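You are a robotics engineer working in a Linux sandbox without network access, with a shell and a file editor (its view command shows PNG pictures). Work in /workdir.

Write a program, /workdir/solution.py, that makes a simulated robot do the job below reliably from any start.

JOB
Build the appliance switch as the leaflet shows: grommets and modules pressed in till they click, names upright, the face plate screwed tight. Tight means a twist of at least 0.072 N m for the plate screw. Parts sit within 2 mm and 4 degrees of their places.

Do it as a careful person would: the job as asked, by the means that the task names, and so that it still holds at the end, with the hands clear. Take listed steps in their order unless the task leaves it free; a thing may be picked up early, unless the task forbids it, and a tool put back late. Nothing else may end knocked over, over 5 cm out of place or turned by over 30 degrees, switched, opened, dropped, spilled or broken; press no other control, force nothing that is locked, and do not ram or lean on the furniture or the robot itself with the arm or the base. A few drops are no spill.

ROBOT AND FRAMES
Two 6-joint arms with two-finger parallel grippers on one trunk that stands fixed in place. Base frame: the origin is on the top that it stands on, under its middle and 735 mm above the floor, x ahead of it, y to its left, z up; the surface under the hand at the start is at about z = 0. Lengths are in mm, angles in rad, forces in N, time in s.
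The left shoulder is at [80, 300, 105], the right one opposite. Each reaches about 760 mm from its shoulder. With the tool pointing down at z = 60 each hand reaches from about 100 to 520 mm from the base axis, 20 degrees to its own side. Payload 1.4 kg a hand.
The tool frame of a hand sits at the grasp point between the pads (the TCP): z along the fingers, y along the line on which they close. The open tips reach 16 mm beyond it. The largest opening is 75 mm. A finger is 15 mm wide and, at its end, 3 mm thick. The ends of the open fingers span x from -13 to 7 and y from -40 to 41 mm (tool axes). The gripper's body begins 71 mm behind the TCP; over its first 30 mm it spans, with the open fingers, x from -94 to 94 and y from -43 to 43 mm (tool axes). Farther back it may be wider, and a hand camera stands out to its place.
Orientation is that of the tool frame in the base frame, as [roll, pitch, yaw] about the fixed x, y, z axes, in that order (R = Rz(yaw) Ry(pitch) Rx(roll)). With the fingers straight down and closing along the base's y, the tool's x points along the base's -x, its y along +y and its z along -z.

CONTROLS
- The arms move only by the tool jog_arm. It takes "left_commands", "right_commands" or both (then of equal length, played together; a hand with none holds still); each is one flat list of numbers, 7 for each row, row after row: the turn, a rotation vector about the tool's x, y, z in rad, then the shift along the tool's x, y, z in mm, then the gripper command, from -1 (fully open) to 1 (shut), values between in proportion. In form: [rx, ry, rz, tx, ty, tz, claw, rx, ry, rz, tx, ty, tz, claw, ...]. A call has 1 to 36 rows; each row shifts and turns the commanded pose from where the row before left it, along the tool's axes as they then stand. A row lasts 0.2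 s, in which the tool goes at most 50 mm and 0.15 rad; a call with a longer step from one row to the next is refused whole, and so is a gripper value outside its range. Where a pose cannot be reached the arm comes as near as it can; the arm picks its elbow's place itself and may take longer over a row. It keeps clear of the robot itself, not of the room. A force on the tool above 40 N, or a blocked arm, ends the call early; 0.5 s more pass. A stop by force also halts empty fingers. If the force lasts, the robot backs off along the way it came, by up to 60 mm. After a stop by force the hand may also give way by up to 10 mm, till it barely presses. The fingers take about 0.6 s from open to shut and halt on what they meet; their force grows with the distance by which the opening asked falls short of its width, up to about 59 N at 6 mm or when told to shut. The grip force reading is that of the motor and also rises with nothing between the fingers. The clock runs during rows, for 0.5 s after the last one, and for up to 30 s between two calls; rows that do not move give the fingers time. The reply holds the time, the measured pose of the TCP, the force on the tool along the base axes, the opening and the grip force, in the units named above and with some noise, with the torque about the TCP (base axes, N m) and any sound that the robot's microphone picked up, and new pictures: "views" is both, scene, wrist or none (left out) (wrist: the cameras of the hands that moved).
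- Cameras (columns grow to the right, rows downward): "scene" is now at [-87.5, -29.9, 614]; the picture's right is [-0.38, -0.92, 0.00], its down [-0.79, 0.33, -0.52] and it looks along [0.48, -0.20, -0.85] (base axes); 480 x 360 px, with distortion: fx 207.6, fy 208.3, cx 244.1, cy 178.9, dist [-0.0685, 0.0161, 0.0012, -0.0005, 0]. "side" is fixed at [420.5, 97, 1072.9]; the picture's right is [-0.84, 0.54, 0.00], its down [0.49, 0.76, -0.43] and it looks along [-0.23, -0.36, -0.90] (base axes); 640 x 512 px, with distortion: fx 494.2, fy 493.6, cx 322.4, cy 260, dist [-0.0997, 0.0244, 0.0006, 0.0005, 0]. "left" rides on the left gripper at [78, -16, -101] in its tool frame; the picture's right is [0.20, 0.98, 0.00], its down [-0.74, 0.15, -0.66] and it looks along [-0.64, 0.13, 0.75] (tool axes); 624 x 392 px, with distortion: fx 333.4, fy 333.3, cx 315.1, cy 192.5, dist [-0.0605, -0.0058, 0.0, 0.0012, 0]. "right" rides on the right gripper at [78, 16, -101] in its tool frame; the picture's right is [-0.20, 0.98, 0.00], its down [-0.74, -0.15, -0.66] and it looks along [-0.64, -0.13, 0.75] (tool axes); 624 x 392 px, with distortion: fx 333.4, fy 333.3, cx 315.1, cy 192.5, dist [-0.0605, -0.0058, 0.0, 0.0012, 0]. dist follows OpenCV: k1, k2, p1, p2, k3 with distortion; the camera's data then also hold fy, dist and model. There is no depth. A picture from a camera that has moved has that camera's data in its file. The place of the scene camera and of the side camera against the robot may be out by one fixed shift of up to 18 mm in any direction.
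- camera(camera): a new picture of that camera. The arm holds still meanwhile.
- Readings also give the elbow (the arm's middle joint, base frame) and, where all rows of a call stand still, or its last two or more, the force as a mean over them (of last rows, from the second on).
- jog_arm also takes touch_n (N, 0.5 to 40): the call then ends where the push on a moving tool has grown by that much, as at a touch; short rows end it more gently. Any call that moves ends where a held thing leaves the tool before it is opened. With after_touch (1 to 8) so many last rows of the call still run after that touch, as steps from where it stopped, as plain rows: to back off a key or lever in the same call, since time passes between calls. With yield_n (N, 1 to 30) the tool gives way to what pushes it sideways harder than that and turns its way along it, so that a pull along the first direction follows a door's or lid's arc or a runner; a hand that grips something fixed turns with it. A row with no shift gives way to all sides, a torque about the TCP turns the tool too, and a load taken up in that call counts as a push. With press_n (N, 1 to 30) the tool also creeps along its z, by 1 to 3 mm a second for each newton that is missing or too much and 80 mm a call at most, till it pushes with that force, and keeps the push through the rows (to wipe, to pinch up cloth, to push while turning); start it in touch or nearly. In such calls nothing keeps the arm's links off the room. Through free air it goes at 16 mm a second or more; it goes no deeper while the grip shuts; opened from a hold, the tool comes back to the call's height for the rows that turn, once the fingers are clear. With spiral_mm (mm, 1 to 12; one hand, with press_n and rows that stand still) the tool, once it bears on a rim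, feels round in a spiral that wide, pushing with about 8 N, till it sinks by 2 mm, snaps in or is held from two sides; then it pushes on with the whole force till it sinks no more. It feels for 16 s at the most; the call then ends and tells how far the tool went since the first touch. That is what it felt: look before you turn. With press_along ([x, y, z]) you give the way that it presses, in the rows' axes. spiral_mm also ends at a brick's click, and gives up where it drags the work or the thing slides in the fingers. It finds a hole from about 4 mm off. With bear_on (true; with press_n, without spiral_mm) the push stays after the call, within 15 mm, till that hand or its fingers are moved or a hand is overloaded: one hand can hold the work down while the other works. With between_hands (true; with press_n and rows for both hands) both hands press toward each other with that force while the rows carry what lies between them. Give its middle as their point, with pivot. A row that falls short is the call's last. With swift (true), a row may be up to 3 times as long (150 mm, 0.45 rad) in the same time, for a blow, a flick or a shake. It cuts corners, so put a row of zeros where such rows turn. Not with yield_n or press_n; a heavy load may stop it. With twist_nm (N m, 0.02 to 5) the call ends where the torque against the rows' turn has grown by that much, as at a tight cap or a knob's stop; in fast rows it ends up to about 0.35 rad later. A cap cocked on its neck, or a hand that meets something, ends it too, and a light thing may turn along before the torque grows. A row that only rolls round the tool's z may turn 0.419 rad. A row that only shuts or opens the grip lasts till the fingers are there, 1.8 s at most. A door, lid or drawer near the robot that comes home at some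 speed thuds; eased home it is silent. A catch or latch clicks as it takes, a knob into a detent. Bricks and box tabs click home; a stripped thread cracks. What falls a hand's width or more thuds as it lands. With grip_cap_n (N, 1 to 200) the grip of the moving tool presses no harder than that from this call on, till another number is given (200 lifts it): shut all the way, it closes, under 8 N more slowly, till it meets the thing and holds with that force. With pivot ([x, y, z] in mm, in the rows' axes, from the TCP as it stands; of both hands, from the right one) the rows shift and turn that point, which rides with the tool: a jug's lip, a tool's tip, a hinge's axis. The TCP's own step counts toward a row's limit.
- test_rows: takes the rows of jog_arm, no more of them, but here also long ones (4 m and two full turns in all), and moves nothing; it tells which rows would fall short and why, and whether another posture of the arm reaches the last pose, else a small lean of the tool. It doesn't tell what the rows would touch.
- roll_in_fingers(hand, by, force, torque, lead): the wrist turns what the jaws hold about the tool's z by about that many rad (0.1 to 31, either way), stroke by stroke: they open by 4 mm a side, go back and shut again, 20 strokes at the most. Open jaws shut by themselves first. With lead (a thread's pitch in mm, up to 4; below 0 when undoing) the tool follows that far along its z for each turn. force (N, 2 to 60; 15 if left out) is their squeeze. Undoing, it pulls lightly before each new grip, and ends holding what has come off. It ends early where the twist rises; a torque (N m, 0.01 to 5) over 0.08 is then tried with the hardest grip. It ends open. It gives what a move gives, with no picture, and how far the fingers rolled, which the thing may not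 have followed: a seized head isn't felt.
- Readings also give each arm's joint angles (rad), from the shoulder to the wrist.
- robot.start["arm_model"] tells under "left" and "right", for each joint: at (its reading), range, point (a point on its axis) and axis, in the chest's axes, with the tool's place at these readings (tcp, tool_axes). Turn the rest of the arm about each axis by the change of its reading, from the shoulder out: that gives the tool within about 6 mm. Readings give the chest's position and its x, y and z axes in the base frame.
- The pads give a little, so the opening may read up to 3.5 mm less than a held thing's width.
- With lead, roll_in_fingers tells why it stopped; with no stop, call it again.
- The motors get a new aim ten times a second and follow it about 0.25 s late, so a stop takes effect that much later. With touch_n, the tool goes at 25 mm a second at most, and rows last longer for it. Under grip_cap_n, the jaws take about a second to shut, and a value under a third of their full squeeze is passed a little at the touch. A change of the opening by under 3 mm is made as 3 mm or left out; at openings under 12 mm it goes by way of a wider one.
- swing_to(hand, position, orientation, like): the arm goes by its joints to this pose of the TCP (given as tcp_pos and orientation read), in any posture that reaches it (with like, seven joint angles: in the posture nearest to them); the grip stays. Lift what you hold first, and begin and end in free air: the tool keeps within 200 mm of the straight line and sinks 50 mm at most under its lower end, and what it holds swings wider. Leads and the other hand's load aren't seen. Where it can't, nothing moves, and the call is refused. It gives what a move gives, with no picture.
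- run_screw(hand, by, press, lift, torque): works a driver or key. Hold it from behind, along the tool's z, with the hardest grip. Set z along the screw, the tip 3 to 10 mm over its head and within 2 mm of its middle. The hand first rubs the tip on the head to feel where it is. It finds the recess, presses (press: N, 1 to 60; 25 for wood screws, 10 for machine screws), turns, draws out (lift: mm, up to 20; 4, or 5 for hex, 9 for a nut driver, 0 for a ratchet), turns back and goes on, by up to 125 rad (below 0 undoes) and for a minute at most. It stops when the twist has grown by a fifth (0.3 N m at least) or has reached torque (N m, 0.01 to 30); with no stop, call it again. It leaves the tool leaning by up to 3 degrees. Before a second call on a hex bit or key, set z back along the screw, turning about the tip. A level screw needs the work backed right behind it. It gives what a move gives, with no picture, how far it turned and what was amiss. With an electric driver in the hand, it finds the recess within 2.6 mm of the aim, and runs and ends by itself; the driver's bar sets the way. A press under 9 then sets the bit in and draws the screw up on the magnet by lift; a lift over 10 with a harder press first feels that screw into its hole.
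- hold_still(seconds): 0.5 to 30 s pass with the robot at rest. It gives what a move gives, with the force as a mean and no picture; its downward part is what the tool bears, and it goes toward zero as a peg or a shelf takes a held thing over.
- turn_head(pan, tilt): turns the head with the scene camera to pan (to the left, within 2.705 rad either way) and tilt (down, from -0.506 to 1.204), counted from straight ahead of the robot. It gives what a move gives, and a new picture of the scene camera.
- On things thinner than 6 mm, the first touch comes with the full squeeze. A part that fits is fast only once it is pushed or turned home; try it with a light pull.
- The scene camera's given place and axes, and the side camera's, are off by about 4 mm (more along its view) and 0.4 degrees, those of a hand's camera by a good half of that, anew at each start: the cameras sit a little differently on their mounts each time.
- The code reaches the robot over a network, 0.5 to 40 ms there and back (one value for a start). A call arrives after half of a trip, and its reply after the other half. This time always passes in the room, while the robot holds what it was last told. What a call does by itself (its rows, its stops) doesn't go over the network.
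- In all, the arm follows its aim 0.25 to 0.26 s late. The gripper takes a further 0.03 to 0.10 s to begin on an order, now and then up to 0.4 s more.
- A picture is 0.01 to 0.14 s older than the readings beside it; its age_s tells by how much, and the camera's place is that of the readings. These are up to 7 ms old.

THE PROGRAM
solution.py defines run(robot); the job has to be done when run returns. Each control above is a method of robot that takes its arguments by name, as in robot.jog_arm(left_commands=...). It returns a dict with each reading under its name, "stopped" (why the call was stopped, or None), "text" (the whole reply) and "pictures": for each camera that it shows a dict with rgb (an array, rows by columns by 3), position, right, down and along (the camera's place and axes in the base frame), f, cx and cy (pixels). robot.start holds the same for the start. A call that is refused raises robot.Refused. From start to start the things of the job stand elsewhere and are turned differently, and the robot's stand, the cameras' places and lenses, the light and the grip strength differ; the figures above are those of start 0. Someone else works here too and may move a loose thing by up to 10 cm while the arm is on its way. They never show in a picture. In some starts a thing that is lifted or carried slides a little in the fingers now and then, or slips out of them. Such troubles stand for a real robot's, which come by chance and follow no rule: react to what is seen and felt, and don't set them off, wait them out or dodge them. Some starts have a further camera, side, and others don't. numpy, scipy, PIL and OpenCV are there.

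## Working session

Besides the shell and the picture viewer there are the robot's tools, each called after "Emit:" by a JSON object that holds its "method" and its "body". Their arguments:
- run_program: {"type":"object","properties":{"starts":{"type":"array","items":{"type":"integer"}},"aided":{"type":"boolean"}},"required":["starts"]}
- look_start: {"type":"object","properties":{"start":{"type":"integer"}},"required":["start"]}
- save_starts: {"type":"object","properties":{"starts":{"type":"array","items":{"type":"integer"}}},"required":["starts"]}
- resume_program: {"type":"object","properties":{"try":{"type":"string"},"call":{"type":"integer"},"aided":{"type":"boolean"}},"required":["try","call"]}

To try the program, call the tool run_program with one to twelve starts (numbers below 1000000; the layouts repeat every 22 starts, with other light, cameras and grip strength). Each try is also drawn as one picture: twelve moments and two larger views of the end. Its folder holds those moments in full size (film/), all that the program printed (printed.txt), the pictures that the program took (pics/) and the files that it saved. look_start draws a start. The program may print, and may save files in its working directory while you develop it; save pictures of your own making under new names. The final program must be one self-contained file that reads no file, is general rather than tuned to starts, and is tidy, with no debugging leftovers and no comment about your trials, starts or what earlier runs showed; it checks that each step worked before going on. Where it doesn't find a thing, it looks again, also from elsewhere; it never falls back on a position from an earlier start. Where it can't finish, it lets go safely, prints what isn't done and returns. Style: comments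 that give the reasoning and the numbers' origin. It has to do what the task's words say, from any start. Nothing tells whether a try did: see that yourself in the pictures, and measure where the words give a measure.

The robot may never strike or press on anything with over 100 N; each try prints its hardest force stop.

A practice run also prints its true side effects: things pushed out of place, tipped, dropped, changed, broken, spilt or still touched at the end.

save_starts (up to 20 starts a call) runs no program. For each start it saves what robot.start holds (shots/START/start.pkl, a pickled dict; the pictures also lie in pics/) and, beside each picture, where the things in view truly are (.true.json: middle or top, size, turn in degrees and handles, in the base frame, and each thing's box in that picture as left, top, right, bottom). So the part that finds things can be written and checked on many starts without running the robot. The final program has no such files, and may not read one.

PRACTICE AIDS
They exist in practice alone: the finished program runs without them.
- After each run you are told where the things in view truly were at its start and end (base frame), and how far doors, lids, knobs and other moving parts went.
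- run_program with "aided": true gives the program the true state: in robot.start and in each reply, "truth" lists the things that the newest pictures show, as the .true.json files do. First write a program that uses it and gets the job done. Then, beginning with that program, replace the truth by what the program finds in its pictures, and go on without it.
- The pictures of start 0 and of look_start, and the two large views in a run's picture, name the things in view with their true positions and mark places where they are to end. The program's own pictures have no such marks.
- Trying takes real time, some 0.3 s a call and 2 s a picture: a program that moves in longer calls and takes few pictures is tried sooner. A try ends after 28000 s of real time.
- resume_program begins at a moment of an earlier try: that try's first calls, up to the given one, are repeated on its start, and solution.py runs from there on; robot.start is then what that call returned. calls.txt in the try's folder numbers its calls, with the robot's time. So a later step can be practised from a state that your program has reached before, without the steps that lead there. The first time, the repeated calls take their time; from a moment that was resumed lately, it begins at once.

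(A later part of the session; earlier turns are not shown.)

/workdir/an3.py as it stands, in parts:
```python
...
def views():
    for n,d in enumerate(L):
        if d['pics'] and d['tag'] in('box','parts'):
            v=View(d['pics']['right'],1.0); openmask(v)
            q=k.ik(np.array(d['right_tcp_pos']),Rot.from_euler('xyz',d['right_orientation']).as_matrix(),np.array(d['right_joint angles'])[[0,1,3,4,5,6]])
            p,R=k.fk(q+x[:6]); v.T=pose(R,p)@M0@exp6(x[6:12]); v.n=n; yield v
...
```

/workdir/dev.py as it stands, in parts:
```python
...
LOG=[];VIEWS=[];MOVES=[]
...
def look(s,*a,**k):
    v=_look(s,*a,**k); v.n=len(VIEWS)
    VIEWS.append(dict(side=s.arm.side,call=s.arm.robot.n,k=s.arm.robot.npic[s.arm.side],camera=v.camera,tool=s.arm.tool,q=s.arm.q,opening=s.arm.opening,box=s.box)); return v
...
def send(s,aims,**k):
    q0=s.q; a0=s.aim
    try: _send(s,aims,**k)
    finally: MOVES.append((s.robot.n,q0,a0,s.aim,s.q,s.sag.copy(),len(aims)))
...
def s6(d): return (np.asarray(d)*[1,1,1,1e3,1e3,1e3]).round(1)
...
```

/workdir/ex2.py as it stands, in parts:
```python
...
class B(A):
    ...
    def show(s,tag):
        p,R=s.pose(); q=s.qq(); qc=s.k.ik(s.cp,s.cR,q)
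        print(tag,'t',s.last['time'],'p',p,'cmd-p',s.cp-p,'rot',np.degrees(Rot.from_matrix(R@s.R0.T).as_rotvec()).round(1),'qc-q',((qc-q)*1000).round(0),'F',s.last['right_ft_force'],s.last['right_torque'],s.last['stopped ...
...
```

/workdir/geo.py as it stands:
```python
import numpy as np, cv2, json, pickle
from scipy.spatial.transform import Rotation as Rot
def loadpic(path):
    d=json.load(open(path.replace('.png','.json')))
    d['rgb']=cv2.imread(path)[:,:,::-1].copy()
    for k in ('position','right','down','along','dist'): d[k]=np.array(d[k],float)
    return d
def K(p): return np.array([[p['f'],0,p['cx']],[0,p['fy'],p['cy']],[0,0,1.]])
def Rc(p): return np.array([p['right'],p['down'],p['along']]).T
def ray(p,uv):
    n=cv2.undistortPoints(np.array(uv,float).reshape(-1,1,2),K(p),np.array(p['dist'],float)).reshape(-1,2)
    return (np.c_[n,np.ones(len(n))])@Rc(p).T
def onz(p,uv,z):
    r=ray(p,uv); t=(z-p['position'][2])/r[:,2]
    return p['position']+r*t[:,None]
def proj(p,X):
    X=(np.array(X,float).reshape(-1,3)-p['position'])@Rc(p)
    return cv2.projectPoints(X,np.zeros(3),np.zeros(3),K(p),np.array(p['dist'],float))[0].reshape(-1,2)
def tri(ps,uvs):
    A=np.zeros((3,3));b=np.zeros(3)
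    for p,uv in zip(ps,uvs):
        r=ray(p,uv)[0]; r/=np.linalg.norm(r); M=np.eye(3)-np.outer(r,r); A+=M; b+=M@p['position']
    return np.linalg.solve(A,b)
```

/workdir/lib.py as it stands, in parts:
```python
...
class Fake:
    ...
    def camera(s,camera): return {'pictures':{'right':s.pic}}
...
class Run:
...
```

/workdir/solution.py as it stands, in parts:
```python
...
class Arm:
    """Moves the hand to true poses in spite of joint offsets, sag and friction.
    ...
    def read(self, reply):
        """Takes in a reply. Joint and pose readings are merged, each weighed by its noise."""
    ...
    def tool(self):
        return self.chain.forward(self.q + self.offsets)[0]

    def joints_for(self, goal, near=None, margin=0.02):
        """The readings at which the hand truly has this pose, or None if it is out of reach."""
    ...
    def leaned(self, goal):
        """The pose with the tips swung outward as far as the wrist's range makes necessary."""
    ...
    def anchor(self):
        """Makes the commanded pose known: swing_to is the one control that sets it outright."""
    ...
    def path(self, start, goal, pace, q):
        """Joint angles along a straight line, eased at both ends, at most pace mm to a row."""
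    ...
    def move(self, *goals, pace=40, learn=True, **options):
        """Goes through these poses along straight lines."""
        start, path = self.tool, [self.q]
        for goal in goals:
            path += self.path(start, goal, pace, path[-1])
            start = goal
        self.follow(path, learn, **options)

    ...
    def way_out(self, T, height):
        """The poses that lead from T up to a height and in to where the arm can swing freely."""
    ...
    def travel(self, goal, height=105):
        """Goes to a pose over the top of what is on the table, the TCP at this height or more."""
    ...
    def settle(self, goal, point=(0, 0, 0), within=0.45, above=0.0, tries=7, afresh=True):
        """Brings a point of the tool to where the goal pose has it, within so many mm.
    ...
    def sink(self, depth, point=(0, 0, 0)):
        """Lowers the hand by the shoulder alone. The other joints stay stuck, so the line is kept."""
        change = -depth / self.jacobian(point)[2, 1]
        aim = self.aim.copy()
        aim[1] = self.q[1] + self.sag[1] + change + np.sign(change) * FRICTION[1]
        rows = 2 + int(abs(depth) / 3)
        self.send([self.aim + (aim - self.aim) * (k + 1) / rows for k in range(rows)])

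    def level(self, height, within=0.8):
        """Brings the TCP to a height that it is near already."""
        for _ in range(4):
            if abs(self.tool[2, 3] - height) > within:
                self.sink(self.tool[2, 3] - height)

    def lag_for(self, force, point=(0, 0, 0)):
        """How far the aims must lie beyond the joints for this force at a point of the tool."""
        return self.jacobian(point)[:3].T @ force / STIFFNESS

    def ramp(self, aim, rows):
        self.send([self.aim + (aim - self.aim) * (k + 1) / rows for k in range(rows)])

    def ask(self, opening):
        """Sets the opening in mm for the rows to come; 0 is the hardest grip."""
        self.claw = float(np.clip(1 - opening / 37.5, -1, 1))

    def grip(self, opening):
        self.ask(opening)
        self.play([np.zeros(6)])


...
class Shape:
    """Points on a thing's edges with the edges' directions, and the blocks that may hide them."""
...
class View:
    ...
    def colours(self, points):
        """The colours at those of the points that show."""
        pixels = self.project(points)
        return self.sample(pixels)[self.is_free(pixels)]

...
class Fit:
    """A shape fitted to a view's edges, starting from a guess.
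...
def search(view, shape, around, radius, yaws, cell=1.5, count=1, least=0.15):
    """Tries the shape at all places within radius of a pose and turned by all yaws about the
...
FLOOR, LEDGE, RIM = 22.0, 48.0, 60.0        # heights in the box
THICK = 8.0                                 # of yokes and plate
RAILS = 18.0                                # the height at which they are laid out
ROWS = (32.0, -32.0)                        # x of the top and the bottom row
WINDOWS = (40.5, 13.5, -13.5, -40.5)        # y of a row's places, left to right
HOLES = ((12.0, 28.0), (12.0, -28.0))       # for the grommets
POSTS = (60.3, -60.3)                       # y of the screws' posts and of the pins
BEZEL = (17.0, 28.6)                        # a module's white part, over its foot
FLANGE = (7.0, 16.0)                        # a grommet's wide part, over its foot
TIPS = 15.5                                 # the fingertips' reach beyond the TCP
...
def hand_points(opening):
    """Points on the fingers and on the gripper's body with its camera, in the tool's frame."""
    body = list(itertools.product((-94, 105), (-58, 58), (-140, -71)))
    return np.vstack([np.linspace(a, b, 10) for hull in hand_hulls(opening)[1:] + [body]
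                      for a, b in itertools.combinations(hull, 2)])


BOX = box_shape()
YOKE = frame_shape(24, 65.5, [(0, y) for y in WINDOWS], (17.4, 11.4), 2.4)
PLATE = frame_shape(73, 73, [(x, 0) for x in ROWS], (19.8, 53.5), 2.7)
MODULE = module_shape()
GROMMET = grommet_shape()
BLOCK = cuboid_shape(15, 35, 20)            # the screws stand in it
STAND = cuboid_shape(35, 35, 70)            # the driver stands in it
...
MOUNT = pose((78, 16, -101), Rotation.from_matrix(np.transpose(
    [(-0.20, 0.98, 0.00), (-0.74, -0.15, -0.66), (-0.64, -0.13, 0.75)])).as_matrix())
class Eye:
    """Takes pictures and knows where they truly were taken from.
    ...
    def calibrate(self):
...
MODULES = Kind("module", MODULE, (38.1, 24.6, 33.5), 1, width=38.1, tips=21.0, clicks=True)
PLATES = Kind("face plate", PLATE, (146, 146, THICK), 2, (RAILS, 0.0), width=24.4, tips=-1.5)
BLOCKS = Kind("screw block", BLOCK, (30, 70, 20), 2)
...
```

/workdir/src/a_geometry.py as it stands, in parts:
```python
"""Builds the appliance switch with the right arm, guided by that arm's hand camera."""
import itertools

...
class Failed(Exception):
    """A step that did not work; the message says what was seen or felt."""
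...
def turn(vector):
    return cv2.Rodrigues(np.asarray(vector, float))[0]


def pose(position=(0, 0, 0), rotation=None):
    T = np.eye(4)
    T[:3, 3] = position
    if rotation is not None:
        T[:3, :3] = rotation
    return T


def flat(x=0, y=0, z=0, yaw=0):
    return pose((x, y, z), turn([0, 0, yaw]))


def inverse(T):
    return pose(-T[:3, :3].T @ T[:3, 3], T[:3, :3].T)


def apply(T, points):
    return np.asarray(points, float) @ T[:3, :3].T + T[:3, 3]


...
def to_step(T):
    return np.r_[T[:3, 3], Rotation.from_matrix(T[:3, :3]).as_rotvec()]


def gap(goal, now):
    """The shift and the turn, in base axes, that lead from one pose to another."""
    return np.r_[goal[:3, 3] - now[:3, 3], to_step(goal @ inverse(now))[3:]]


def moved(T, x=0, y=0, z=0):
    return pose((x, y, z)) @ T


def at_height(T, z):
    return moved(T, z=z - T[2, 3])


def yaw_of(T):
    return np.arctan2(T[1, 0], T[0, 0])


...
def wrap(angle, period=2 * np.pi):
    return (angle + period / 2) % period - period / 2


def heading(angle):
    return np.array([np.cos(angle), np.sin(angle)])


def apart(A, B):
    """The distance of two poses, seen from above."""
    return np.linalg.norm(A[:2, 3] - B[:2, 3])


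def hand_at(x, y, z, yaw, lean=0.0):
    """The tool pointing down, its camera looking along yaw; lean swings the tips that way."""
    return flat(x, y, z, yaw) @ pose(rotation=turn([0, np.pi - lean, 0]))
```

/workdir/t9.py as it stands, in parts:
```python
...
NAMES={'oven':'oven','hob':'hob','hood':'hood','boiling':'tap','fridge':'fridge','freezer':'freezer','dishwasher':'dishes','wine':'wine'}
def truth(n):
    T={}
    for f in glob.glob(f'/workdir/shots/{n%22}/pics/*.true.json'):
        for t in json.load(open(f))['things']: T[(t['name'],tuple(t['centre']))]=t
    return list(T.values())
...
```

View /workdir/v/a.png

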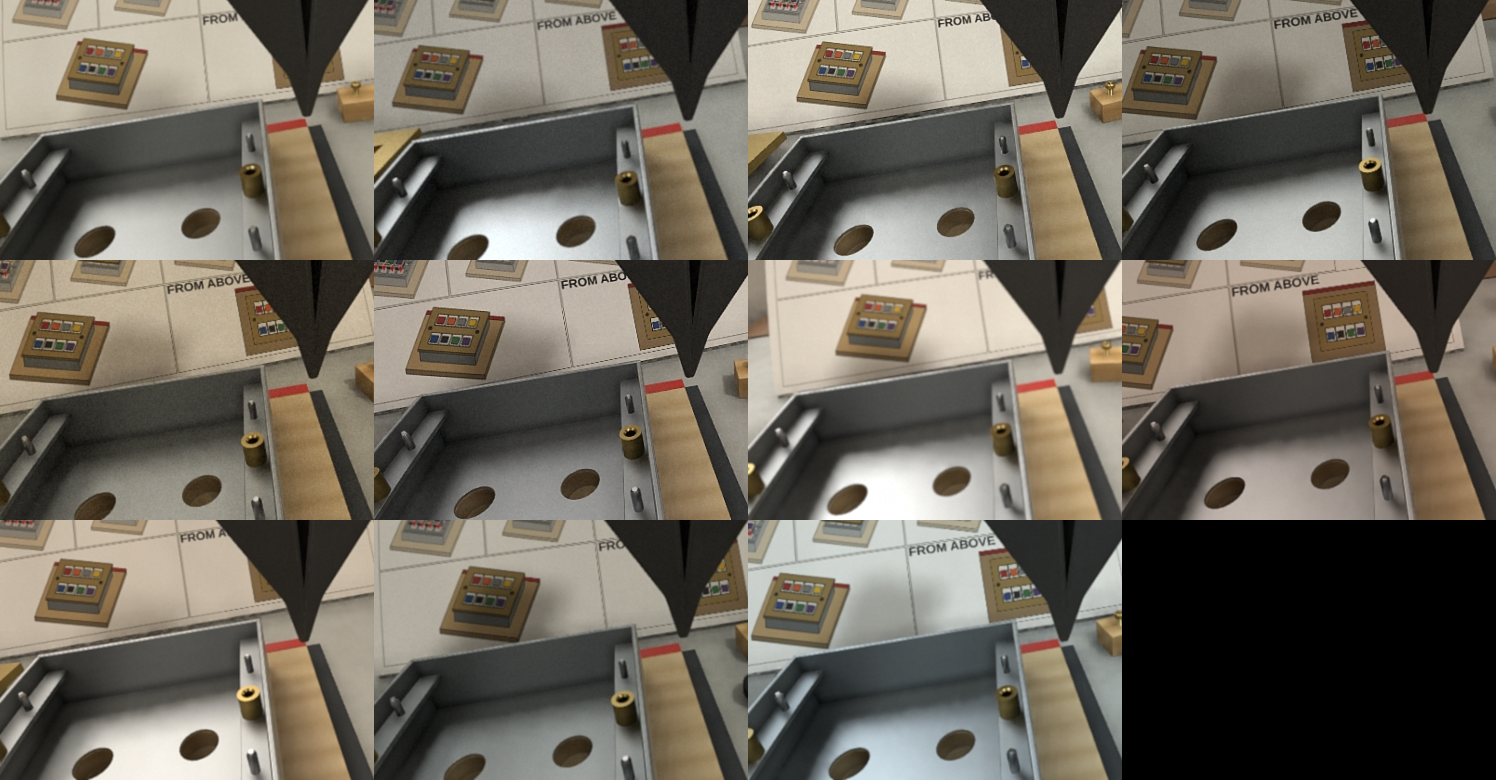

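```bash
cd /workdir; cat > src/f_table.py <<'E'


# ---------------------------------------------------------------------------------------------
# What lies where
# ---------------------------------------------------------------------------------------------

ROUND = 12          # the turns of a round thing: it is gripped from one of so many sides
SURE = 0.74         # true fits have over 0.78 of their points on edges, false ones up to 0.72
LEAFLET = 155       # how far behind the box's middle the leaflet stands, at the least


class Kind:
    """A kind of loose thing.

    turns tells in how many ways about z it looks alike, lies at which heights it may lie. A part
    is gripped across its x, where it is width wide, with the fingertips tips over its underside.
    """

    def __init__(self, name, shape, size, turns, lies=(0.0,), width=None, tips=None, clicks=False):
        self.name, self.shape, self.size, self.turns, self.lies = name, shape, np.array(size), turns, lies
        self.width, self.tips, self.clicks = width, tips, clicks
        # Places and turns are searched in steps that move the outline by about a cell.
        radius = np.hypot(*self.size[:2]) / 2
        self.cell = 1.5 if radius < 20 else 2.0 if radius < 50 else 3.0
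        self.yaws = np.arange(0, 2 * np.pi / turns, 2.2 * self.cell / radius) if turns < ROUND else [0.0]

    def fit(self, view, T, front=None):
        """Fits the shape, taking it to lie about as it does at T."""
        return Fit(view, self.shape, T, [4, 4, 1.5, 0.01, 0.01, 0.15 if self.turns < ROUND else 0.01],
                   (6, 4, 3, 2), front)


GROMMETS = Kind("grommet", GROMMET, (26, 26, 16), ROUND, width=26, tips=9.0, clicks=True)
YOKES = Kind("yoke", YOKE, (48, 131, THICK), 2, (RAILS, 0.0), width=48, tips=-3.5)
MODULES = Kind("module", MODULE, (38.1, 24.6, 33.5), 1, width=38.1, tips=21.0, clicks=True)
PLATES = Kind("face plate", PLATE, (146, 146, THICK), 2, (RAILS, 0.0), width=24.4, tips=-1.5)
SCREWS = Kind("screw", None, (9, 9, 20), ROUND, width=9, tips=13.5)
BLOCKS = Kind("screw block", BLOCK, (30, 70, 20), 2)
STANDS = Kind("driver's stand", STAND, (70, 70, 70), 4)
SMALL, FLAT, WOODEN = (GROMMETS, MODULES), (YOKES, PLATES), (BLOCKS, STANDS)

# The rockers' colours as shares of the bezel's white, in the leaflet's order.
COLOURS = {"oven": (0.66, 0.19, 0.17), "hob": (0.87, 0.45, 0.18), "hood": (0.52, 0.53, 0.54),
           "tap": (0.88, 0.74, 0.24), "fridge": (0.22, 0.33, 0.58), "freezer": (0.17, 0.17, 0.17),
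           "dishes": (0.26, 0.47, 0.3), "wine": (0.39, 0.27, 0.52)}

# Where the hand goes to look (x, y, z, yaw in the box's frame). From the first places all that is
# laid out to the right shows twice, clear of the fingers; from the next, the rack to the left.
RIGHT_VIEWS = ((0, -160, 110, -1.5), (-20, -200, 140, -1.5), (-60, -240, 110, -0.3), (-80, -260, 110, -1.2),
               (-100, -260, 140, -1.8), (-220, -200, 110, 0), (-80, -100, 110, -1.8))
LEFT_VIEWS = ((-165, 170, 130, 1.57), (-80, 170, 130, 1.57), (-20, 160, 130, 1.3))
OTHER_VIEWS = ((0, -70, 130, -0.6), (-130, -130, 130, -0.9), (-200, -280, 130, -1.6), (-140, -20, 130, -1.7),
               (-140, 20, 130, 1.7), (0, 70, 130, 0.6), (-120, 250, 130, 1.0), (-220, 200, 130, 1.6))


def rocker_colour(view, T):
    """The rocker's colour as a share of the bezel's white, or None where they don't show.

    Gloss only ever lightens a colour, so the darker of the rocker's two faces is taken.
    """
    high = BEZEL[1]
    faces = [view.colours(apply(T, [(x + dx, y, high + z) for dx in (-1.5, 1.5) for y in (-5, 0, 5)]))
             for x, z in ((-9, 1.5), (1, 3))]
    bezel = view.colours(apply(T, [(x, y, high) for x in (-16.5, 17) for y in range(-9, 10, 3)]))
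    if min(map(len, [*faces, bezel])) < 4:
        return None
    return min((np.median(face, 0) for face in faces), key=np.sum) / np.percentile(bezel, 75, axis=0)


def unlike(colour, name):
    """How far a colour is from that of this module with some gloss on it."""
    true = np.array(COLOURS[name])
    return min(np.linalg.norm(true + gloss * (1 - true) - colour) + 0.25 * abs(gloss)
               for gloss in np.arange(-0.2, 0.7, 0.05))


class Thing:
    def __init__(self, kind, T):
        self.kind, self.pose = kind, T
        self.distance, self.match, self.colours = np.inf, 0.0, []

    def block(self):
        return self.pose @ pose((0, 0, self.kind.size[2] / 2)), self.kind.size / 2

    def note(self, view, fit):
        """Takes in a sighting; the nearest one gives the pose."""
        distance = np.linalg.norm(view.camera[:3, 3] - fit.pose[:3, 3])
        if distance < self.distance + 30:
            self.pose, self.distance = flat(*fit.pose[:3, 3], yaw_of(fit.pose)), distance
        self.match = max(self.match, fit.match)
        colour = rocker_colour(view, fit.pose) if self.kind is MODULES else None
        if colour is not None:
            self.colours.append(colour)

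    def colour(self):
        return min(self.colours, key=np.sum)


class Table:
    """The loose things as the hand camera last saw them."""

    def __init__(self, eye):
        self.eye, self.arm, self.things = eye, eye.arm, []
        self.names = list(COLOURS)                  # of the modules that are not in yet

    def all(self, kind):
        return [thing for thing in self.things if thing.kind is kind]

    def forget(self, thing):
        self.things = [other for other in self.things if other is not thing]

    def scan(self, view, kinds):
        """Enters the things of these kinds that show in the near part of a view."""
        ahead = apply(view.camera, (0, -30, 250))
        for kind in kinds:
            for height in kind.lies:
                count = 3 if kind.size.max() > 50 else 10
                for _, T in search(view, kind.shape, flat(*ahead[:2], height), 190, kind.yaws, kind.cell, count):
                    self.enter(view, kind, T)

    def enter(self, view, kind, T):
        """Enters a thing if it does lie at about T."""
        fit = kind.fit(view, T)
        if kind is MODULES and fit.match > 0.5:
            # The outline is the same either way round, but the rocker is darker than the name.
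            def merit(fit):
                colour = rocker_colour(view, fit.pose)
                return fit.match - (0.5 if colour is None else colour.min())
            fit = max(fit, kind.fit(view, fit.pose @ flat(yaw=np.pi)), key=merit)
        x, y, _ = apply(inverse(self.eye.box), fit.pose[:3, 3])
        drawn = x > LEAFLET + (40 if y < -280 else 0)           # in the leaflet's pictures
        if fit.match < SURE or fit.shown < 0.6 or max(abs(x), abs(y)) < 95 or drawn:
            return
        new = Thing(kind, fit.pose)
        new.note(view, fit)
        if kind is MODULES and not (new.colours and min(unlike(new.colour(), n) for n in COLOURS) < 0.25):
            return
        for thing in self.things:
            distance = apart(thing.pose, fit.pose)
            if thing.kind is kind and distance < 12:
                return thing.note(view, fit)
            if distance < (kind.size[:2].min() + thing.kind.size[:2].min()) / 2 - 4:
                # Two things cannot be in one place: the better fit stays.
                if thing.match > fit.match + 0.03:
                    return
                self.forget(thing)
        self.things.append(new)

    def confirm(self, thing, view, radius):
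        """Takes a thing's pose afresh from a close view. If it is gone, it is forgotten."""
        kind = thing.kind
        guesses = [thing.pose] + [T for _, T in search(view, kind.shape, thing.pose, radius, [0.0], kind.cell)]
        fit = max((kind.fit(view, T) for T in guesses), key=lambda fit: fit.match)
        if fit.match < SURE - 0.06 or fit.shown < 0.25:
            self.forget(thing)
            self.scan(view, [kind])
            raise Failed(f"the {kind.name} is not where it was seen")
        thing.distance = np.inf
        thing.note(view, fit)

    def look_from(self, place, kinds):
        self.arm.ask(0)                             # shut fingers hide least
        self.arm.travel(self.eye.box @ hand_at(*place))
        self.scan(self.eye.look(), kinds)

    def survey(self):
        for place in RIGHT_VIEWS:
            self.look_from(place, SMALL + WOODEN)
        for place in LEFT_VIEWS:
            self.look_from(place, FLAT)

    def choose(self, kind, name):
        """The thing to take, or None. Names are given out to all modules at once, by colour."""
        things = self.all(kind)
        if kind is MODULES and things:
            costs = np.array([[unlike(thing.colour(), other) for thing in things] for other in self.names])
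            for row, column in zip(*optimize.linear_sum_assignment(np.minimum(costs, 0.25))):
                if self.names[row] == name and costs[row, column] < 0.25:
                    return things[column]
            return None
        best = max((thing.match for thing in things), default=0)
        return min((thing for thing in things if thing.match > best - 0.12), default=None,
                   key=lambda thing: apart(thing.pose, self.eye.box))

    def find(self, kind, name=None):
        """Gives a thing, looking for it from one place after another if it is not known."""
        usual = LEFT_VIEWS if kind in FLAT else RIGHT_VIEWS
        others = [place for place in OTHER_VIEWS + RIGHT_VIEWS + LEFT_VIEWS if place not in usual]
        for place in (*usual, *others):
            # Grey is told from black with gloss on it only once both have been seen.
            doubtful = name in ("hood", "freezer") and len(self.all(kind)) < len(self.names) and place in usual
            if self.choose(kind, name) and not doubtful:
                break
            self.look_from(place, [kind])
        thing = self.choose(kind, name)
        if thing is None:
            raise Failed(f"no {kind.name} is to be found")
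        return thing

    def obstacles(self):
        """Blocks that the hand has to keep off, besides the box."""
        blocks = [thing.block() for thing in self.things]
        blocks += [(stand.pose @ pose((0, 0, 150)), np.array([23, 23, 80])) for stand in self.all(STANDS)]
        # The leaflet stands behind box and screw block, and leans back by 25 degrees or more.
        foot = max([LEAFLET - 8] + [apply(inverse(self.eye.box), block.pose[:3, 3])[0] + 25
                                    for block in self.all(BLOCKS)])
        leaflet = self.eye.box @ pose((foot, 0, 0), turn([0, np.radians(25), 0])) @ pose((50, -20, 170))
        return blocks + [(leaflet, np.array([50, 240, 170])), (pose((0, 0, -50)), np.array([2e3, 2e3, 50]))]


def clearance(points, blocks):
    """The least distance of the points from the blocks; below 0 where they are inside."""
    least = np.inf
    for B, half in blocks:
        beyond = abs(apply(inverse(B), points)) - half
        least = min(least, (np.linalg.norm(np.maximum(beyond, 0), axis=1) + np.minimum(beyond.max(1), 0)).min())
    return least
E
cat > src/g_build.py <<'E'


# ---------------------------------------------------------------------------------------------
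# The job
# ---------------------------------------------------------------------------------------------

class Step:
    """A part and its seat in the box's frame; entry is the height at which it starts to go in.

    Parts are held with the camera looking along their -y, so for a part that is alike either way
    round the seat's yaw says from which side the hand comes.
    """

    def __init__(self, title, kind, seat, entry, name=None):
        self.title, self.kind, self.seat, self.entry, self.name = title, kind, seat, entry, name


def leaflet_steps():
    """The leaflet's steps up to the screws."""
    # The fingers slope outward on the side away from the camera: that side faces the box's middle.
    steps = [Step(f"{side} grommet", GROMMETS, flat(*hole, FLOOR - FLANGE[0], yaw), FLOOR)
             for side, hole, yaw in zip(("left", "right"), HOLES, (0, np.pi))]
    steps += [Step(f"{side} yoke", YOKES, flat(x, 0, LEDGE, np.pi), RIM - 1)
              for side, x in zip(("top", "bottom"), ROWS)]
    # A row is filled toward the camera, so that no neighbour hides the next window.
    top = LEDGE + THICK
    for x, names in zip(ROWS, np.reshape(list(COLOURS), (2, 4)).tolist()):
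        steps += [Step(f"{name} module", MODULES, flat(x, y, top - BEZEL[0]), top, name)
                  for y, name in zip(WINDOWS[::-1], names[::-1])]
    return steps + [Step("face plate", PLATES, flat(0, 0, RIM, np.pi), RIM + THICK)]


SCREW_SLOTS = (20, -20)     # y of the screws in their block
SCREW_FOOT = 11             # the height of their feet there
SCREW_PROUD = 5             # how far a head stands over the plate before it is turned
PITCH = 0.8                 # of an M5 thread
TWIST = 0.08                # N m: the 0.072 asked for, and a margin


class Builder:
    def __init__(self, robot):
        self.arm = Arm(robot, "right")
        self.eye = Eye(self.arm)
        self.table = Table(self.eye)
        self.built = BOX            # the box and what is in it, in the box's frame
        self.held = None            # the held part's pose in the tool's frame
        self.slots = list(SCREW_SLOTS)

    def prepare(self):
        self.arm.anchor()
        self.eye.calibrate()
        self.table.survey()

    def persist(self, title, attempt, tries=8):
        """Tries a step until it has worked. Each try starts from what is seen and felt then."""
        for _ in range(tries):
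            try:
                return attempt()
            except Failed as trouble:
                print(f"{title}: {trouble}")
                self.rise()
        raise Failed(f"{title}: given up")

    def rise(self, height=105):
        arm = self.arm
        if arm.tool[2, 3] < height - 5:
            arm.move(arm.leaned(moved(arm.tool, z=12)), pace=10, learn=False)
            arm.move(arm.leaned(at_height(arm.tool, max(height, arm.tool[2, 3]))))

    def holds(self, kind):
        """The pads give, so a held part reads up to 3.5 mm narrower than it is."""
        return self.arm.claw == 1 and -3.6 < self.arm.opening - kind.width < 1.5

    # ----- taking parts -----

    def plan_grasp(self, thing):
        """The plainest way to take a thing that is in reach and clear of everything else.

        Turns the thing's frame so that the camera looks along its y. Gives the tool's pose in that
        frame and the opening with which to come.
        """
        arm, kind = self.arm, thing.kind
        blocks = [(self.eye.box @ B, half) for B, half in self.built.blocks]
        blocks += [block for block in self.table.obstacles() if not np.allclose(block[0], thing.block()[0])]
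        bearing = np.arctan2(*(thing.pose[:2, 3] - arm.axis)[::-1])
        tips = max(kind.tips, 2 - thing.pose[2, 3])
        sides = (-1, 1) if kind is MODULES else (-1,)
        # A lean across the pads tips the part as they shut, which a screw in its hole won't do.
        cants = (0,) if kind is SCREWS else (0, -0.08, 0.08, -0.16, 0.16)
        options = []
        for k, side, lean, cant, room in itertools.product(range(kind.turns), sides, np.arange(-1, 7) / 10,
                                                           cants, (7, 4.5)):
            T = thing.pose @ flat(yaw=2 * np.pi * k / kind.turns)
            hold = hand_at(0, 0, tips, side * np.pi / 2, lean) @ pose(rotation=turn([cant, 0, 0]))
            cost = (abs(wrap(yaw_of(T) + side * np.pi / 2 - bearing)) + 3 * (side > 0)
                    + 4 * abs(lean - 0.3 * (kind is SCREWS)) + 15 * abs(cant) + 0.4 * (7 - room))
            options.append((cost, T, hold @ pose((0, 0, -TIPS)), kind.width + 2 * room))
        best = (-np.inf,)
        for cost, T, hold, opening in sorted(options, key=lambda option: option[0]):
            if -cost < best[0]:
                break
            if arm.joints_for(T @ hold, margin=0.035) is None:
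                continue
            way, points = arm.way_out(T @ hold, 105), hand_points(opening)
            way += [pose((a[:3, 3] + b[:3, 3]) / 2, b[:3, :3]) for a, b in zip(way, way[1:])]
            room = clearance(np.vstack([apply(tool, points) for tool in way]), blocks)
            # A move ends up to 3 mm off, so each millimetre less than that weighs heavily.
            best = max(best, (min(room - 3.5, 0) - cost, T, hold, opening), key=lambda option: option[0])
        if len(best) == 1:
            raise Failed(f"the {kind.name} is out of reach")
        _, thing.pose, hold, opening = best
        return hold, opening

    def shut_on(self, thing):
        """Grips, and works out how the part lies then: flat pads square it and centre it."""
        arm, kind = self.arm, thing.kind
        arm.grip(0)
        if not self.holds(kind):
            opening = arm.opening
            arm.grip(kind.width + 10)
            raise Failed(f"the fingers shut to {opening} mm, which is no {kind.name}")
        held = inverse(arm.tool) @ thing.pose
        pinch = apply(held, (0, 0, kind.tips + 4)) * [1, 0, 1]
        held[:3, :3] = turn(np.cross(held[:3, 0], [0, np.sign(held[1, 0]), 0])) @ held[:3, :3]
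        self.held = pose(pinch, held[:3, :3]) @ pose((0, 0, -kind.tips - 4))

    def pick(self, step):
        """Comes down in stages and looks again at each, since the part may be moved meanwhile."""
        arm, table, kind = self.arm, self.table, step.kind
        thing = table.find(kind, step.name)
        hold, opening = self.plan_grasp(thing)
        arm.ask(opening)
        arm.travel(moved(thing.pose @ hold, z=45))
        view = self.eye.look()
        table.confirm(thing, view, 30 if kind in FLAT else 15)
        if kind in SMALL:
            table.scan(view, SMALL)
        hold, opening = self.plan_grasp(thing)
        arm.ask(opening)
        over = arm.leaned(moved(thing.pose @ hold, z=kind.size[2] - kind.tips + 8))
        if np.linalg.norm(gap(over, arm.tool)[3:]) > 0.5:
            arm.travel(over)
        else:
            arm.move(over)
        table.confirm(thing, self.eye.look(), 6)
        if kind is MODULES and table.choose(kind, step.name) is not thing:
            raise Failed("from close by, the module has another colour")
        grasp = arm.leaned(thing.pose @ hold)
        arm.move(at_height(grasp, (grasp[2, 3] + over[2, 3]) / 2), grasp, pace=15)
        arm.level(grasp[2, 3])
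        table.confirm(thing, self.eye.look(), 3)
        table.forget(thing)
        self.shut_on(thing)
        arm.move(arm.leaned(moved(grasp, z=30)), pace=20)
        self.see_held(kind, self.eye.look(), 0)

    def see_held(self, kind, view, ignore=1.2):
        """Finds the part in the fingers, where it may have slid. Less than ignore mm is noise."""
        guess = self.arm.tool @ self.held
        fits = [Fit(view, kind.shape, moved(guess, z=-slid), [2, 2, 1, 0.03, 0.03, 0.05], (8, 6, 4, 3, 2))
                for slid in (0, 4, 8)]
        fit = max(fits, key=lambda fit: fit.match + 0.05 * (fit is fits[0]))
        if not self.holds(kind) or fit.match < 0.65:
            raise Failed(f"the {kind.name} does not show in the fingers as it was taken")
        if np.linalg.norm(gap(fit.pose, guess) * [1, 1, 1, 30, 30, 30]) > ignore:
            self.held = inverse(self.arm.tool) @ fit.pose
        return Shape((kind.shape, fit.pose))

    # ----- putting them in -----

    def see_box(self, view, front=None, shape=None):
        """The box's pose as this view has it. Close up that beats the calibration by a millimetre."""
        fit = Fit(view, shape or self.built, self.eye.box, [1.5] * 3 + [0.006] * 3, front=front)
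        if fit.match < 0.55:
            raise Failed("the box is not where it was")
        return fit.pose

    def line_up(self, aim, above, within=0.45):
        """Settles the held part over its entry, looking again until that changes nothing.

        aim takes a view and gives the part's pose at the entry.
        """
        for round_ in range(4):
            entry, before = aim(self.eye.look()), self.arm.aim
            self.arm.settle(entry @ inverse(self.held), self.held[:3, 3], within, above, afresh=round_ == 0)
            if self.arm.aim is before:
                break
        return entry

    def enter(self, entry, depth):
        """Lowers the held part through its entry. If it stands on the rim, it is rubbed round."""
        arm, foot = self.arm, self.held[:3, 3]

        def height():
            return (arm.tool @ self.held)[2, 3] - entry[2, 3]

        arm.sink(height() + depth, foot)
        if height() > -2.5:
            arm.sink(3, foot)
        if height() > -2.5:
            pressed = arm.q + arm.sag + arm.lag_for([0, 0, -3], foot)
            arm.send([pressed + arm.lag_for([*heading(k * np.pi / 3) * (1 + k / 9), 0], foot) for k in range(18)]
                     + [pressed])
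        if height() > -2.5:
            raise Failed("it stands on the rim")

    def press(self, seated, forces):
        """Pushes harder and harder, straight down, until there is a click."""
        arm, foot = self.arm, self.held[:3, 3]
        for force in forces:
            if "snap" in arm.heard:
                break
            q = arm.joints_for(at_height(seated, arm.tool[2, 3]), arm.q)
            arm.ramp(q + arm.sag + arm.lag_for([0, 0, -force], foot), 3)
        arm.ramp(arm.q + arm.sag, 3)

    def let_go(self, opening):
        self.held = None
        self.arm.grip(opening)
        self.rise(110)

    def insert(self, step):
        arm, kind = self.arm, step.kind
        over = at_height(self.eye.box @ step.seat, step.entry + 14) @ inverse(self.held)
        arm.travel(over, 85 + kind.tips + TIPS + (10 if kind in FLAT else 0))

        def aim(view):
            box = self.see_box(view, self.see_held(kind, view))
            return box @ at_height(step.seat, step.entry)

        entry = self.line_up(aim, 8)
        arm.heard = ""
        if kind is PLATES:
            # The fingertips would stand on the modules, so the plate is let go just over them.
            arm.sink(arm.tool[2, 3] - TIPS - entry[2, 3] - 1, self.held[:3, 3])
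            return self.let_go(kind.width + 3)
        self.enter(entry, 4.5)
        # From here on the part is not to be pulled: the box would come up with it.
        try:
            seated = moved(entry, z=step.seat[2, 3] - step.entry) @ inverse(self.held)
            arm.move(seated, pace=8, learn=False)
            self.press(seated, range(11, 40, 4) if kind.clicks else [5])
        finally:
            self.let_go(kind.width + 6)

    def inspect(self, step):
        """Checks that the part sits in its place, and that it has clicked if it should."""
        view, kind = self.eye.look(), step.kind
        box = self.see_box(view, Shape((kind.shape, self.eye.box @ step.seat)))
        fit = Fit(view, kind.shape, box @ step.seat, [2, 2, 3, 0.03, 0.03, 0.05], front=Shape((self.built, box)))
        off = gap(fit.pose, box @ step.seat)
        if fit.match < 0.65 or np.linalg.norm(off[:2]) > 2.2 or off[2] > 2.8 or abs(off[3:]).max() > 0.06:
            raise Failed(f"it does not sit in its place (match {fit.match:.2f}, off by {off.round(2)})")
        if kind.clicks and "snap" not in self.arm.heard:
            raise Failed("it has not clicked")

    def fit_part(self, step):
        def attempt():
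            if self.held is None or not self.holds(step.kind):
                self.held = None
                self.arm.anchor()
                self.pick(step)
            self.insert(step)
            self.inspect(step)

        self.persist(step.title, attempt)
        self.built = Shape((self.built, np.eye(4)), (step.kind.shape, step.seat))
        if step.name:
            self.table.names.remove(step.name)

    # ----- the screws -----

    def pick_screw(self):
        arm, table = self.arm, self.table
        block = table.find(BLOCKS)
        block.pose = flat(*block.pose[:3, 3], wrap(yaw_of(block.pose), np.pi))
        screw = Thing(SCREWS, block.pose @ pose((0, self.slots[0], SCREW_FOOT)))
        hold, opening = self.plan_grasp(screw)
        slot = inverse(block.pose) @ screw.pose
        arm.ask(opening)
        arm.travel(moved(screw.pose @ hold, z=40))
        table.confirm(block, self.eye.look(), 15)
        arm.move(arm.leaned(moved(block.pose @ slot @ hold, z=14)))
        table.confirm(block, self.eye.look(), 6)
        grasp = block.pose @ slot @ hold
        arm.settle(grasp, (0, 0, TIPS), 0.6, 10)
        arm.level(grasp[2, 3], 0.6)
        table.confirm(block, self.eye.look(), 3)
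        screw.pose = block.pose @ slot
        self.shut_on(screw)
        self.slots.pop(0)
        arm.sink(-14)
        arm.move(arm.leaned(moved(grasp, z=40)), pace=15)

    def see_hole(self, view, post):
        """The mouth of the plate's hole over a post."""
        plate = Fit(view, PLATE, self.eye.box @ pose((0, 0, RIM)), [1.5] * 3 + [0.006] * 3)
        if plate.match < 0.55:
            raise Failed("the face plate is not where it was")
        return apply(plate.pose, (0, post, THICK))

    def set_screw(self, post):
        """Stands a screw in its hole."""
        arm = self.arm
        if self.held is None or not self.holds(SCREWS):
            self.held = None
            arm.anchor()
            self.pick_screw()
        yaw = yaw_of(self.eye.box) + np.pi / 2 - 0.2
        arm.travel(flat(*apply(self.eye.box, (0, post, RIM + THICK + 12)), yaw) @ inverse(self.held), 120)

        def aim(view):
            if not self.holds(SCREWS):
                raise Failed("the screw is not in the fingers")
            return flat(*self.see_hole(view, post), yaw)

        entry = self.line_up(aim, 5, 0.3)
        self.enter(entry, 3.5)
        try:
            seated = moved(entry, z=-8) @ inverse(self.held)
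            arm.move(seated, pace=6, learn=False)
            self.press(seated, [4])
        finally:
            self.let_go(20)

    def tighten(self, post):
        """Turns a screw in by its head, stroke by stroke, until the twist is reached."""
        arm = self.arm
        arm.anchor()
        arm.ask(17)
        hole = apply(self.eye.box, (0, post, RIM + THICK))
        bearing = np.arctan2(*(hole[:2] - arm.axis)[::-1])
        first, last = bearing + 1.35, bearing - 1.45        # as much as goes into one call
        arm.travel(hand_at(*hole[:2], 110, bearing))
        hole = self.see_hole(self.eye.look(), post)

        def over(yaw, height):
            return hand_at(*hole[:2], hole[2] + TIPS + height, yaw)

        # The head is only 4 mm high, so the plate's height is taken by touch.
        arm.move(over(first, 12))
        arm.settle(over(first, 0), (0, 0, TIPS), 0.7, 11)
        arm.level(over(first, 2)[2, 3])
        arm.sink(4)
        arm.ramp(arm.q + arm.sag + arm.lag_for([0, 0, -4]), 3)
        arm.ramp(arm.q + arm.sag, 2)
        touch = arm.tool[2, 3] - TIPS - hole[2]
        if abs(touch) > 4:
            raise Failed("the fingertips do not meet the plate beside the screw")
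        hole[2] += touch
        stops, proud = 0, SCREW_PROUD
        for _ in range(26):
            height = max(proud - 2, 0.7)
            # The wrist is led into the stroke's direction first, or its friction would count as twist.
            arm.move(over(first + 0.2, height + 1.5), over(first, height + 1))
            arm.level(over(first, height)[2, 3], 0.5)
            arm.grip(0)
            try:
                if not self.holds(SCREWS):
                    raise Failed(f"the fingers shut to {arm.opening} mm, which is no screw's head")
                if stops == 2:
                    # A last stroke in which the pads slip leaves all the twist that they can give.
                    return arm.move(over(first - 1.2, height), pace=20, learn=False)
                arm.move(over(last, height - 0.3), learn=False, twist_nm=TWIST)
                stops, proud = 0, proud - PITCH * (first - last) / (2 * np.pi)
            except Failed as trouble:
                if "torque" in str(trouble):
                    stops, proud = stops + 1, 0
                elif "left the tool" not in str(trouble):
                    raise
            finally:
                arm.grip(17)
        raise Failed("the twist does not rise")

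    def withdraw(self):
        self.rise(120)
        self.arm.ask(75)
        self.arm.travel(hand_at(*(self.arm.axis + 280 * heading(-1.1)), 140, -1.1), 120)


def run(robot):
    builder = Builder(robot)
    jobs = [("finding the things", builder.prepare)]
    jobs += [(step.title, partial(builder.fit_part, step)) for step in leaflet_steps()]
    for verb, action in (("setting", builder.set_screw), ("tightening", builder.tighten)):
        for side, post in zip(("left", "right"), POSTS):
            title = f"{verb} the {side} screw"
            jobs.append((title, partial(builder.persist, title, partial(action, post), 4)))
    try:
        while jobs:
            jobs[0][1]()
            jobs.pop(0)
        print("The switch is built.")
    except (Failed, robot.Refused) as trouble:
        print(f"Stopped: {trouble}. Not done: {', '.join(title for title, _ in jobs)}.")
    builder.withdraw()
E
sed -i 's/^import itertools$/import itertools\nfrom functools import partial/' src/a_geometry.py
cat > dev2.py <<'E'

# ---- tracing
def things(name=''):
    t=next((r['truth'] for n,k,r in LOG[::-1] if r.get('truth')),[]); t=t['things'] if isinstance(t,dict) else t
    return [x for x in t if name in x['name']]
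def trace(cls,name,fmt=None):
    f=getattr(cls,name)
    def g(s,*a,**k):
        try: r=f(s,*a,**k)
        except Failed as e:
            if not getattr(e,'told',0): note('  !!',name,str(e)[:150]); e.told=1
            raise
        if fmt:
            m=fmt(s,r,*a,**k)
            if m is not None: note(' ',name,*m)
        return r
    setattr(cls,name,g)
FITS=[]
_fi=Fit.__init__
def fi(s,view,shape,guess,*a,**k): _fi(s,view,shape,guess,*a,**k); s.guess=guess; FITS.append(s); del FITS[:-8]
Fit.__init__=fi
def fs(f): return (f'{f.match:.2f}/{f.shown:.1f}',s6(gap(f.pose,f.guess)))
def bestfit(n): return fs(max(FITS[-n:],key=lambda f:f.match))
trace(Table,'confirm',lambda s,r,t,v,rad:(t.kind.name,*bestfit(2),t.colours[-1] if t.colours else ''))
trace(Table,'survey',lambda s,r:[f'\n      {t.kind.name} {t.pose[:3,3].round()} {np.degrees(yaw_of(t.pose)):.0f} m{t.match:.2f} {t.colour() if t.colours else ""}' for t in s.things])
trace(Eye,'calibrate',lambda s,r:('off',s.arm.offsets*1e3,'box',s6(to_step(s.box)),'mount',s6(to_step(inverse(MOUNT)@s.mount)),len(s.sightings)))
_cl=clearance
trace(Builder,'plan_grasp',lambda s,r,t:(t.pose[:3,3].round(),'yaw %.0f'%np.degrees(wrap(yaw_of(t.pose@r[0])+np.pi)),'z',(r[0][:3,2]).round(2),'open',r[1],'room %.1f'%clearance(apply(t.pose@r[0],hand_points(r[1])),[b for b in s.table.obstacles() if not np.allclose(b[0][:3,3],t.block()[0][:3,3])])))
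trace(Builder,'shut_on',lambda s,r,t:(s.arm.opening,s.arm.reply['right_grip_force'],'held',s.held[:3,3].round(1)))
trace(Builder,'see_held',lambda s,r,*a:(*[f'{f.match:.2f}' for f in FITS[-3:]],s6(gap(max(FITS[-3:],key=lambda f:f.match+.05*(f is FITS[-3])).pose,FITS[-3].guess)),s.arm.opening))
trace(Builder,'see_box',lambda s,r,*a,**k:fs(FITS[-1]))
trace(Builder,'see_hole',lambda s,r,*a,**k:fs(FITS[-1]))
trace(Builder,'line_up',lambda s,r,*a:(s6(gap(s.arm.tool@s.held,r)),))
trace(Builder,'enter',lambda s,r,e,d:(s6(gap(s.arm.tool@s.held,e)),))
trace(Builder,'press',lambda s,r,S,f:(s6(gap(s.arm.tool,S)),s.arm.heard,'F',max(x[2]['right_ft_force'][2] for x in LOG[-4:] if 'right_ft_force' in x[2])))
trace(Builder,'inspect',lambda s,r,st:fs(FITS[-1]))
trace(Arm,'play',lambda s,r,*a,**k:('heard',s.reply['heard']) if s.reply.get('heard','snap')!='snap' else ('stroke',s.opening,s.reply['right_grip_force'],'lag %.0f'%((s.aim-s.q-s.sag)[5]*1e3),s.tool[:3,3].round(1)) if 'twist_nm' in k else None)
for n in('pick','insert','pick_screw','tighten'): trace(Builder,n,lambda s,r,*a:('done',))
_persist=Builder.persist
STATES={}
def persist(s,title,*a,**k):
    def strip(t): return (t.kind.name,{k:v for k,v in t.__dict__.items() if k!='kind'})
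    STATES[title]=pickle.dumps(dict(call=s.arm.robot.n+RESUME.get('call',0),arm={k:v for k,v in s.arm.__dict__.items() if k in('offsets','sag','claw','aim')},eye={k:v for k,v in s.eye.__dict__.items() if k!='arm'},things=[strip(t) for t in s.table.things],names=s.table.names,built=s.built.__dict__,b={k:v for k,v in s.__dict__.items() if k not in('arm','eye','table','built')}))
    pickle.dump(STATES,open('states.pkl','wb')); note('==',title,'call',s.arm.robot.n+RESUME.get('call',0)); return _persist(s,title,*a,**k)
Builder.persist=persist
RESUME={}
if os.path.exists('/workdir/resume.txt'):
    _d,_title,_last=(open('/workdir/resume.txt').read().strip().split('|')+[''])[:3]
    RESUME=pickle.loads(pickle.load(open(f'/workdir/runs/{_d}/states.pkl','rb'))[_title])
    def prepare(s):
        s.arm.__dict__.update(RESUME['arm']); s.eye.__dict__.update(RESUME['eye']); s.__dict__.update(RESUME['b']); s.table.names=RESUME['names']; s.built=Shape(); s.built.__dict__.update(RESUME['built'])
        K={k.name:k for k in globals().values() if isinstance(k,Kind)}
        for k,d in RESUME['things']: t=Thing(K[k],None); t.__dict__.update(d); s.table.things.append(t)
    Builder.prepare=prepare; GO=[0]; _fp=Builder.fit_part; _ps=Builder.persist
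    def live(title):
        if title==_title: GO[0]=1
        r=GO[0]==1
        return r
    def fit_part(s,step):
        if live(step.title): _fp(s,step)
    def persist2(s,title,*a,**k):
        if live(title):
            _ps(s,title,*a,**k)
            if title==_last: GO[0]=2
    Builder.fit_part=fit_part; Builder.persist=persist2
E
cat > mk.sh <<'E'
#!/bin/bash
cd /workdir; rm -f resume.txt; [ -n "$1" ] && echo "$1" > resume.txt
cat src/*.py dev.py dev2.py > solution.py; python3 -c "exec(open('/workdir/solution.py').read())" && python3 -m pyflakes <(cat src/*.py) 2>/dev/null; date
E
chmod +x mk.sh; ./mk.sh; cat > t11.py <<'E'
from lib import *
from t9 import truth,NAMES
for n in range(11):
    r=Run(f'runs/023_start{n}'); st=pickle.load(open(f'shots/{n}/start.pkl','rb')); b=Builder(Fake(st)); b.eye.box=r.views[-1]['box']; B=flat(355,-295)@inverse(b.eye.box); t0=time.time()
    for k in range(8,14): b.table.scan(r.view(k),SMALL+WOODEN)
    for k in (14,15): b.table.scan(r.view(k),FLAT)
    t1=time.time(); out=[]; tr=truth(n)
    for name in COLOURS:
        t=b.table.choose(MODULES,name); x=[x for x in tr if NAMES.get(x['name'].split()[0])==name][0]
        out.append(f'{name} none' if t is None else f'{unlike(t.colour(),name):.2f}' if np.linalg.norm((B@t.pose)[:2,3]-x['centre'][:2])<8 else f'{name} WRONG')
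    print(n,[len(b.table.all(k)) for k in SMALL+FLAT+WOODEN],out,[(B@t.pose)[:2,3].round().tolist() for t in b.table.all(STANDS)],f'{t1-t0:.0f}s')
    out=[]
    for t in b.table.things+[Thing(SCREWS,k.pose@pose((0,y,11))) for k in b.table.all(BLOCKS) for y in (20,-20)]:
        if t.kind in WOODEN: continue
        h,o=b.plan_grasp(t); room=clearance(apply(t.pose@h,hand_points(o)),[k for k in b.table.obstacles() if not np.allclose(k[0][:3,3],t.block()[0][:3,3])])
        if abs(h[2,2])<.999 or room<5 or o<t.kind.width+13: out.append(f'{t.kind.name[:4]} y{np.degrees(wrap(yaw_of(t.pose@h)+np.pi)):.0f} {h[:2,2].round(2)} o{o-t.kind.width:.0f} r{room:.1f}')
    print('    ',out,f'{time.time()-t1:.0f}s')
E
timeout 550 python3 t11.py
```

```text
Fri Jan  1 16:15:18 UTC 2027
0 [2, 8, 2, 1, 2, 1] ['0.07', '0.07', '0.05', '0.13', '0.08', '0.03', '0.10', '0.04'] [[443.0, -607.0]] 6s
     ['grom y-30 [ 0.  -0.1] o14 r3.5', 'scre y-40 [ 0.   -0.39] o14 r2.0', 'scre y-40 [ 0.   -0.56] o14 r0.9', 'scre y-4 [ 0.  -0.2] o14 r3.2', 'scre y-4 [ 0.  -0.2] o14 r3.2'] 3s
1 [2, 8, 2, 1, 2, 1] ['0.06', '0.05', '0.03', '0.16', '0.05', '0.04', '0.05', '0.02'] [[456.0, -619.0]] 6s
     ['modu y-89 [ 0.  -0.1] o14 r23.7', 'scre y-41 [ 0.   -0.39] o14 r2.0', 'scre y-41 [ 0.   -0.56] o14 r-1.1', 'scre y-4 [ 0.  -0.2] o14 r3.2', 'scre y-34 [ 0.  -0.2] o14 r3.2'] 4s
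2 [2, 7, 2, 1, 2, 0] ['0.08', '0.13', '0.02', 'tap none', '0.05', '0.04', '0.07', '0.04'] [] 6s
     ['scre y-40 [ 0.   -0.39] o14 r2.0', 'scre y-40 [ 0.   -0.56] o14 r0.9', 'scre y-23 [ 0.  -0.3] o14 r2.6', 'scre y-23 [ 0.  -0.3] o14 r2.6'] 3s
3 [2, 8, 2, 1, 1, 0] ['0.02', '0.02', '0.03', '0.01', '0.06', '0.07', '0.08', '0.03'] [] 6s
     ['scre y-37 [ 0.  -0.2] o14 r3.2', 'scre y-37 [ 0.  -0.2] o14 r3.2'] 1s
4 [2, 8, 2, 1, 2, 0] ['0.04', '0.05', '0.02', '0.07', '0.04', '0.03', '0.09', '0.03'] [] 6s
     ['modu y-87 [ 0.  -0.1] o14 r20.3', 'scre y-88 [ 0.   -0.39] o14 r2.0', 'scre y-88 [ 0.  -0.3] o14 r2.6', 'scre y-18 [ 0.  -0.2] o14 r3.2', 'scre y-18 [ 0.  -0.2] o14 r3.2'] 2s
5 [2, 8, 2, 1, 2, 1] ['0.03', '0.05', '0.05', '0.04', '0.03', '0.02', '0.08', '0.04'] [[458.0, -620.0]] 6s
     ['modu y-99 [ 0.08 -0.1 ] o14 r9.0', 'scre y-92 [ 0.   -0.39] o14 r2.0', 'scre y-92 [ 0.  -0.3] o14 r2.6', 'scre y-11 [ 0.  -0.2] o14 r3.2', 'scre y-11 [ 0.  -0.2] o14 r3.2'] 2s
6 [2, 9, 2, 1, 1, 1] ['0.08', '0.14', 'hood WRONG', '0.17', '0.10', '0.02', '0.02', '0.05'] [[459.0, -618.0]] 6s
     ['grom y-0 [ 0. -0.] o14 r4.5', 'modu y83 [-0.16  0.1 ] o14 r8.0', 'scre y-14 [ 0.  -0.2] o14 r3.1', 'scre y-14 [ 0.  -0.3] o14 r2.6'] 2s
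7 [2, 8, 2, 1, 1, 0] ['0.09', '0.03', '0.04', '0.02', '0.04', '0.01', '0.08', '0.02'] [] 6s
     ['scre y-38 [ 0.  -0.2] o14 r3.2', 'scre y-8 [ 0.  -0.2] o14 r3.2'] 1s
8 [2, 8, 2, 1, 1, 0] ['0.03', '0.07', '0.04', '0.06', '0.03', '0.01', '0.04', '0.03'] [] 6s
     ['scre y-42 [ 0.  -0.2] o14 r3.2', 'scre y-42 [ 0.  -0.3] o14 r2.6'] 1s
9 [2, 8, 2, 1, 1, 1] ['0.05', '0.03', '0.00', '0.07', '0.07', '0.02', '0.03', '0.03'] [[397.0, -602.0]] 6s
     ['modu y-60 [ 0.08 -0.  ] o14 r3.9', 'modu y-105 [ 0.16 -0.  ] o14 r8.2', 'scre y-26 [ 0.  -0.2] o14 r3.2', 'scre y-26 [ 0.  -0.2] o14 r3.2'] 2s
10 [2, 8, 2, 1, 1, 0] ['0.10', '0.12', '0.05', '0.20', '0.06', '0.02', '0.03', '0.08'] [] 6s
     ['modu y-103 [ 0.  -0.1] o14 r23.5', 'scre y-21 [ 0.  -0.2] o14 r3.2', 'scre y-21 [ 0.  -0.2] o14 r3.2'] 1s
```

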